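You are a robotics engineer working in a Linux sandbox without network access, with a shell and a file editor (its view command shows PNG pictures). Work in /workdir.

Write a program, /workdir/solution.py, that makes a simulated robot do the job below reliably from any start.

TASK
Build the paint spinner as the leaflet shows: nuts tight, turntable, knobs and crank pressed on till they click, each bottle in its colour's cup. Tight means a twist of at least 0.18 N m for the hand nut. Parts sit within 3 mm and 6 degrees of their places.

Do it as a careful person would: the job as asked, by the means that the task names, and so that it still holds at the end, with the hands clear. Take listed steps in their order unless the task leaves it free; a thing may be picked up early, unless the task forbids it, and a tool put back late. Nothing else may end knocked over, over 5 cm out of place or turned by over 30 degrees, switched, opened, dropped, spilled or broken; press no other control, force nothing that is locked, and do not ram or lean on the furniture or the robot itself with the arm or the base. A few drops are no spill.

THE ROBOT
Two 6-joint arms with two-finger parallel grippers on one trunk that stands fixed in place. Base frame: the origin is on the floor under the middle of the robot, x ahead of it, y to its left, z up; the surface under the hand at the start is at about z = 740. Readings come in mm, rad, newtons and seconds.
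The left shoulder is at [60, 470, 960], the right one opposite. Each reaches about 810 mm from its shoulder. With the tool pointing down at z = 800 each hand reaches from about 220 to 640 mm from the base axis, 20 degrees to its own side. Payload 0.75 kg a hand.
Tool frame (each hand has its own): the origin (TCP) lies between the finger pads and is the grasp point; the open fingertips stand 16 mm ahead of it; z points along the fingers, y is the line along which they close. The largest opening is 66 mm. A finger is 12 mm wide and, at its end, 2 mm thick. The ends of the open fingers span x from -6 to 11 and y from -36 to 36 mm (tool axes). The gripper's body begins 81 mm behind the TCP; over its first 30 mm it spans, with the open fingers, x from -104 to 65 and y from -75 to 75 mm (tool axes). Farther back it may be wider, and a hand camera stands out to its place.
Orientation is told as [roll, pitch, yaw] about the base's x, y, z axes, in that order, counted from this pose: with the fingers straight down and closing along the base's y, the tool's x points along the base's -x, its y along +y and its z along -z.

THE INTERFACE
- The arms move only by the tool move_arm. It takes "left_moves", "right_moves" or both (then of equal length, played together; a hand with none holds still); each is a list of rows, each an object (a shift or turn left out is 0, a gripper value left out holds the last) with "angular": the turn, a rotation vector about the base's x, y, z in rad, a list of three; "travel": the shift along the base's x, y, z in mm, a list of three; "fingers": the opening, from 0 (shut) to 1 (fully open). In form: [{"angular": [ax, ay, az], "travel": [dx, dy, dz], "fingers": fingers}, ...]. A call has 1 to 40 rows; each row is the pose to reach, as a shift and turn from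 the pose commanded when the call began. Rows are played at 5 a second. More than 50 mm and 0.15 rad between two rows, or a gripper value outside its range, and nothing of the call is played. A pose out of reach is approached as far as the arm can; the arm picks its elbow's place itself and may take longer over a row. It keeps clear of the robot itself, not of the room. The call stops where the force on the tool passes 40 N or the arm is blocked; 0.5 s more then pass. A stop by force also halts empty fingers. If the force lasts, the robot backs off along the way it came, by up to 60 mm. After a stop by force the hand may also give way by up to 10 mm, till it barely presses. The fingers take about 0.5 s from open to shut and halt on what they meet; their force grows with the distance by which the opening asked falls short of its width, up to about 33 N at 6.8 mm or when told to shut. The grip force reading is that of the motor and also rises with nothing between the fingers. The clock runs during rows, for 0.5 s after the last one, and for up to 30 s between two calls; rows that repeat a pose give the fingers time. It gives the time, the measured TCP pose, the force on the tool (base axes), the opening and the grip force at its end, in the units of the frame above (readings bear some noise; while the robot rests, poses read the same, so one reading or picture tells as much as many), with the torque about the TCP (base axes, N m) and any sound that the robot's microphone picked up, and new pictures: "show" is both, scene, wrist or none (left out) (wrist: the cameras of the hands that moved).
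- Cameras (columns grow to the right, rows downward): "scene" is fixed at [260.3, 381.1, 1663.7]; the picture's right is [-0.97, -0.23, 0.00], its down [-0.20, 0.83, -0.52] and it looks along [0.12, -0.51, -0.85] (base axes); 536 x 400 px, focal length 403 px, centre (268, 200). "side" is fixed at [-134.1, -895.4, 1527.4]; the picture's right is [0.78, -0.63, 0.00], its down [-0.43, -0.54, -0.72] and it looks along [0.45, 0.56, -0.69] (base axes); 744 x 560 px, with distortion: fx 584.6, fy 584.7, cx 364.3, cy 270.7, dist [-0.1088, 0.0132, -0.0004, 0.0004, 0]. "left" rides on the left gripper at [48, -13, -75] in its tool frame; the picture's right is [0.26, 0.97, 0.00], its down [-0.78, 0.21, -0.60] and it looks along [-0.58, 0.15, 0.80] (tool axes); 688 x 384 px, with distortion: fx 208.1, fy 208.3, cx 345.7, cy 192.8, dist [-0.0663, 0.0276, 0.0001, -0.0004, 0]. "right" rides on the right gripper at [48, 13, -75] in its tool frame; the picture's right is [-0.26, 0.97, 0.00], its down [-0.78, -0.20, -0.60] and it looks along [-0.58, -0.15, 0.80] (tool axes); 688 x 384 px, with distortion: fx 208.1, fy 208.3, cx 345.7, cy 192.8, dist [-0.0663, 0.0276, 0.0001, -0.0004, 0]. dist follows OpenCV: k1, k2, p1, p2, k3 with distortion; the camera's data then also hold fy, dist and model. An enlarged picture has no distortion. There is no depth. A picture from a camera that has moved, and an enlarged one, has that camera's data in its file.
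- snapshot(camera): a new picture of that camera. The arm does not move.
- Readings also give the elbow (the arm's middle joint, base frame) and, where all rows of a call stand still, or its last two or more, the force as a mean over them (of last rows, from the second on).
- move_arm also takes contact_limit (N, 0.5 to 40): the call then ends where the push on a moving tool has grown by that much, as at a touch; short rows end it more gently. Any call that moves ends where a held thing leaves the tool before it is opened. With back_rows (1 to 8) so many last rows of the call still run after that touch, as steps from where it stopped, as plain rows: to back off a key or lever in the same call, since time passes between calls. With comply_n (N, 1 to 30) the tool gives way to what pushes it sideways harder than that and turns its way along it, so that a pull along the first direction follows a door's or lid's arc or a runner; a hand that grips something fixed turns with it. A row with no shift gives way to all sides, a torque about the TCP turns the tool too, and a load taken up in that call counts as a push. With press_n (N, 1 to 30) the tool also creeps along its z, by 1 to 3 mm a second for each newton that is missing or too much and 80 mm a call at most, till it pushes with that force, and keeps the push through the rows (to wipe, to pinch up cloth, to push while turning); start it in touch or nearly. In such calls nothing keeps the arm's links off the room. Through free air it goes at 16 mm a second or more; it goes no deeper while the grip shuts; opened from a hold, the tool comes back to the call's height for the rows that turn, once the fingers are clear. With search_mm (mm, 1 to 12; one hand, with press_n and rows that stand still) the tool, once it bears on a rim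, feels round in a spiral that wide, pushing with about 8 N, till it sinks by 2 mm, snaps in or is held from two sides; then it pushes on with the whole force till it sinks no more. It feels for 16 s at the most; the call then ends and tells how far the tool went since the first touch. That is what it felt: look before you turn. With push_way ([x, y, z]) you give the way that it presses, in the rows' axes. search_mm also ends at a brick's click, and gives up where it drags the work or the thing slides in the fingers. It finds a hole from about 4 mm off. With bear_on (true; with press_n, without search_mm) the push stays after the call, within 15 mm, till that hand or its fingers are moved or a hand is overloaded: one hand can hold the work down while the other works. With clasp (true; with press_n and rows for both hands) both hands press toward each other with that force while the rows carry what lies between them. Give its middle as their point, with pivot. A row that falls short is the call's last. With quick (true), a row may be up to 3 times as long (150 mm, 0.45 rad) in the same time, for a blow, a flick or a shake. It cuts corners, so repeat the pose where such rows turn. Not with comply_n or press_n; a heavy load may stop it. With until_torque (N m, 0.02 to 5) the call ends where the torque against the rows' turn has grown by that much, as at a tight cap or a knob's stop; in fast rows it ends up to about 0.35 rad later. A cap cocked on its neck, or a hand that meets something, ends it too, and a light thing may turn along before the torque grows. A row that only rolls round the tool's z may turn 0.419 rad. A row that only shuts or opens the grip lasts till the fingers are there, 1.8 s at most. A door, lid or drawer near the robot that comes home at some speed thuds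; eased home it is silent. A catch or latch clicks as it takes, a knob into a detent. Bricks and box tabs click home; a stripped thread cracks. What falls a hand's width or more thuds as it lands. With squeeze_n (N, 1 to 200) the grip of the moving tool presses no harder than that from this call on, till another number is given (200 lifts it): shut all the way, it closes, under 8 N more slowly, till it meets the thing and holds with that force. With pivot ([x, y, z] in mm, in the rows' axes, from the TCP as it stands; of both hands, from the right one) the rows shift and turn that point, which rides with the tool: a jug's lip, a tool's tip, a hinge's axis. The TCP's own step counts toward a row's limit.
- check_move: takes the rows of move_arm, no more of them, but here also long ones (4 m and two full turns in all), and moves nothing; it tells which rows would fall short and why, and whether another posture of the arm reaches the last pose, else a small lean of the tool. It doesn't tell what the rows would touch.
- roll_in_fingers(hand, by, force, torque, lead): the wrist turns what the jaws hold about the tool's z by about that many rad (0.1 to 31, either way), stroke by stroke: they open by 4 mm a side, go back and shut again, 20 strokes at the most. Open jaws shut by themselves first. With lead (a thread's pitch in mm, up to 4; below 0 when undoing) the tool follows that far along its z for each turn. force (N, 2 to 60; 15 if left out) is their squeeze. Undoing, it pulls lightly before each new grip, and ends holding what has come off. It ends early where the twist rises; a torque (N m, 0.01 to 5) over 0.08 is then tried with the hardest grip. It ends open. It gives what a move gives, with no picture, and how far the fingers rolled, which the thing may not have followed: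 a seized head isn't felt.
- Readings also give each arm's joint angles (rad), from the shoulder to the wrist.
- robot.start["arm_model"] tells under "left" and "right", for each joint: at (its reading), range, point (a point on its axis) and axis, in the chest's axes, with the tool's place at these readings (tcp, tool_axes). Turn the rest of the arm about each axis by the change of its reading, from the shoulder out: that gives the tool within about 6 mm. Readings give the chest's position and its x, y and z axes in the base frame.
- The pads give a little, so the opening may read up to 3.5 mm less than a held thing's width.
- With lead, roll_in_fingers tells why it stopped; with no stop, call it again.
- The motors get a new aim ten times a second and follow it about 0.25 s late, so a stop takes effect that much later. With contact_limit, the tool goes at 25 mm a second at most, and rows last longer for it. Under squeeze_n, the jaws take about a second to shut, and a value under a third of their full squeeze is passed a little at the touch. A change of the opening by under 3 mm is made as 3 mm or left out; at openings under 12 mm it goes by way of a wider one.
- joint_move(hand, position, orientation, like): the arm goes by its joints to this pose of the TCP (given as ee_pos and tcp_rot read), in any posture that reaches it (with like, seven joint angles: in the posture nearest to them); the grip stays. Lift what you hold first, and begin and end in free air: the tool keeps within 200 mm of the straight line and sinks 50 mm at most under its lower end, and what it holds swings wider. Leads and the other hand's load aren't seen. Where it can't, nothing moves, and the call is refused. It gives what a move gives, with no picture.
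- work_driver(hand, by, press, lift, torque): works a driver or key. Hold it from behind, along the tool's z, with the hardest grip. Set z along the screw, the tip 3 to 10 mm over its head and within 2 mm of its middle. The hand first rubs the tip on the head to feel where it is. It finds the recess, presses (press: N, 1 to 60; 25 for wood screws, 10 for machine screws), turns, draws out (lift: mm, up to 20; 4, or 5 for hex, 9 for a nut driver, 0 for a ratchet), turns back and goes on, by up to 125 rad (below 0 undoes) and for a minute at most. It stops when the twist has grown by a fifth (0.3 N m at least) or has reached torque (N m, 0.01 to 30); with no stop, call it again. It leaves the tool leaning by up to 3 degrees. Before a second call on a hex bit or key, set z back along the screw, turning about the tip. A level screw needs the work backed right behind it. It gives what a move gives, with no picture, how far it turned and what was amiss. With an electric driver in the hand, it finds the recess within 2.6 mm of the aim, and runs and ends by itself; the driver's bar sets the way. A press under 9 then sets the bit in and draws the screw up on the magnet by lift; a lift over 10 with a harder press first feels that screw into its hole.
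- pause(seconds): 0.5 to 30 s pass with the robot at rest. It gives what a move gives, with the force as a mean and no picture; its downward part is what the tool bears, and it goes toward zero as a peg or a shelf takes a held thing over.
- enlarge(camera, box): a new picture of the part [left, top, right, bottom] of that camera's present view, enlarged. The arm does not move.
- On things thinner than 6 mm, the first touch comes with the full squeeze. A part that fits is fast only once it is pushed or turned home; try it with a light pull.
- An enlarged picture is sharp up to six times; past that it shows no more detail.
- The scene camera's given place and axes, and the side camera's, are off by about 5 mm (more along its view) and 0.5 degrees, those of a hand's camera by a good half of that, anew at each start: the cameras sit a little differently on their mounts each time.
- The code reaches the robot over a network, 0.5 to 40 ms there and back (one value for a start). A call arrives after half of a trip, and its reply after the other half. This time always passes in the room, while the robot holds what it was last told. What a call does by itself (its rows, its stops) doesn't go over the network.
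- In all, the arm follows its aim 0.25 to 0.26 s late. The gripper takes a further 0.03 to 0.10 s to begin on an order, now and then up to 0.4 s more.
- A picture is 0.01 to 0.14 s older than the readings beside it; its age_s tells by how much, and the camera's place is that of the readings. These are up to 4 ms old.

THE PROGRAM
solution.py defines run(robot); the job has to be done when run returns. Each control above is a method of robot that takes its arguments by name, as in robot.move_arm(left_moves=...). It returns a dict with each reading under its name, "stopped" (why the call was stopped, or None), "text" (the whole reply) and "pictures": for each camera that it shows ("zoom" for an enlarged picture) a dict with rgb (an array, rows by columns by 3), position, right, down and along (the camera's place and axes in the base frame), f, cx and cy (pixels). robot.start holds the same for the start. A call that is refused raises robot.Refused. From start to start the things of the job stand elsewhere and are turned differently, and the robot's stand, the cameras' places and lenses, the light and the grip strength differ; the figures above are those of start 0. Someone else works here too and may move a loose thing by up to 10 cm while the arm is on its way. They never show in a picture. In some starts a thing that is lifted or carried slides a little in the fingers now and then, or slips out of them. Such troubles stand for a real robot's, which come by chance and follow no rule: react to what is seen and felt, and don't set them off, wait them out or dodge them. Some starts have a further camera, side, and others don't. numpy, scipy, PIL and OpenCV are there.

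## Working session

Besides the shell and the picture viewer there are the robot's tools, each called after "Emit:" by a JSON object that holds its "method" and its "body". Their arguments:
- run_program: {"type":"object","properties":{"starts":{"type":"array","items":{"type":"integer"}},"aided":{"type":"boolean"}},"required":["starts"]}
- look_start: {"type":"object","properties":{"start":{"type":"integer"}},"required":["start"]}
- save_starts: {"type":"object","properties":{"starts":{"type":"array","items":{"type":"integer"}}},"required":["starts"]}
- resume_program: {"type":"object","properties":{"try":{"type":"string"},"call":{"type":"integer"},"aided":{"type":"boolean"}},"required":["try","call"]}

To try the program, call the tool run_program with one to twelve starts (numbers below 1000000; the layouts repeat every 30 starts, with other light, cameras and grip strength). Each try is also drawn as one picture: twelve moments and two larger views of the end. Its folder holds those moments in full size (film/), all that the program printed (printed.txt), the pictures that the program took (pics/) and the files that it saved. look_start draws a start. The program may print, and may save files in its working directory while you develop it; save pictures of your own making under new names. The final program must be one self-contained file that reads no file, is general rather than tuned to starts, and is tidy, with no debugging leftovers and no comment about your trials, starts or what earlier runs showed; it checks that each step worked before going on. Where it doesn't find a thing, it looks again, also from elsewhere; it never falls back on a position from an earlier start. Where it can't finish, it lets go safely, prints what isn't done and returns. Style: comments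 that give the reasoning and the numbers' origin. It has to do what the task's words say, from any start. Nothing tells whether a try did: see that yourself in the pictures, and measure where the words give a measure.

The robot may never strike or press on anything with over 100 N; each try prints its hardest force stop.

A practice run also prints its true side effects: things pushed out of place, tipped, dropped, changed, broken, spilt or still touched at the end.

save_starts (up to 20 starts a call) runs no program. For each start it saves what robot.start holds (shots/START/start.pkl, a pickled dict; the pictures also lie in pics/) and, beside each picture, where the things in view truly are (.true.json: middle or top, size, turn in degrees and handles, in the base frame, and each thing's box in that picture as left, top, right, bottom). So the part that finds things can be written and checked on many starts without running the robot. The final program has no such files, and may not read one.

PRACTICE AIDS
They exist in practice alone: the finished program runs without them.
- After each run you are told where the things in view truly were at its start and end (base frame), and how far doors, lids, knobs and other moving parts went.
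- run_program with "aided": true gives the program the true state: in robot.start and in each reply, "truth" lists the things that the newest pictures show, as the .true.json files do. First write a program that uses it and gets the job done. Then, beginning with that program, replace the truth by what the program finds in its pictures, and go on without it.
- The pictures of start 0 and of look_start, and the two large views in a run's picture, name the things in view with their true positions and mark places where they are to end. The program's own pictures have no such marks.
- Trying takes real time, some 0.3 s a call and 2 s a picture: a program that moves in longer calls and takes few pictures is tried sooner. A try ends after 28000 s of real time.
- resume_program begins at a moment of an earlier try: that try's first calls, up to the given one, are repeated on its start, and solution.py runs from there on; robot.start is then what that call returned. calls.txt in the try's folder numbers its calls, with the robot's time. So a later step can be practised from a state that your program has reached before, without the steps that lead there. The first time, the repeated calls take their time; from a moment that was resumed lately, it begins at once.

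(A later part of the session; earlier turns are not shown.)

View /workdir/v/a.jpg

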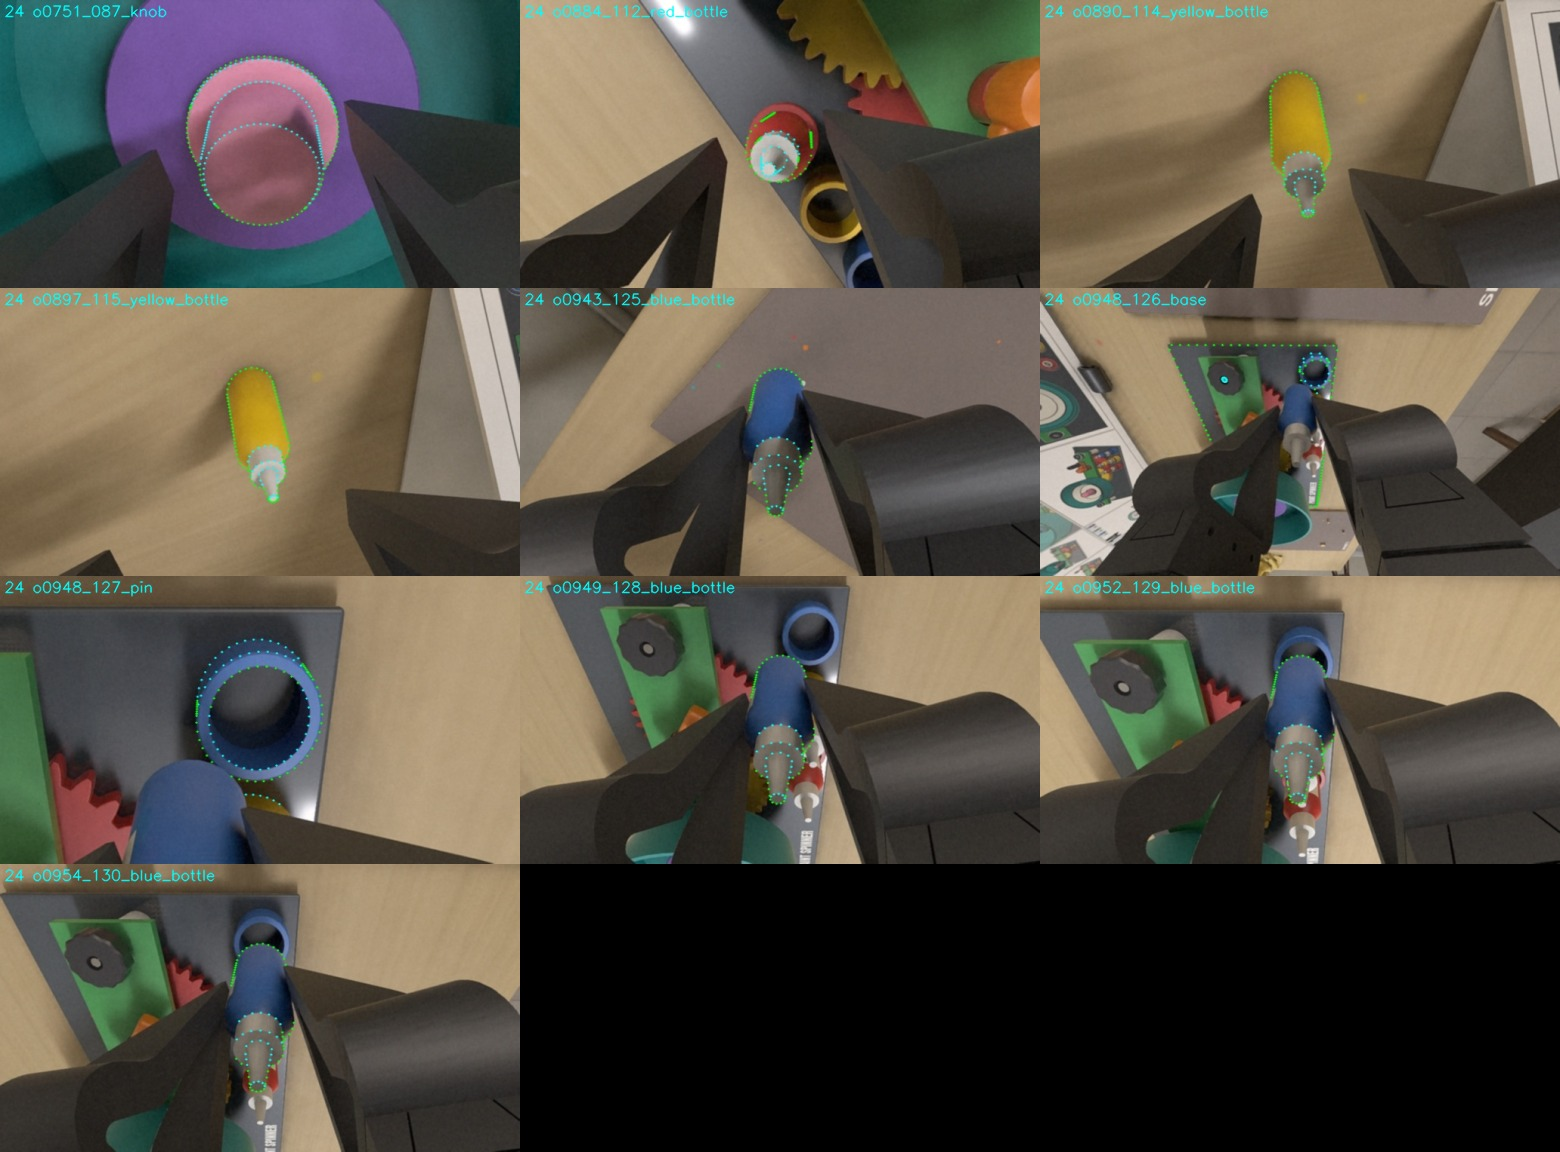

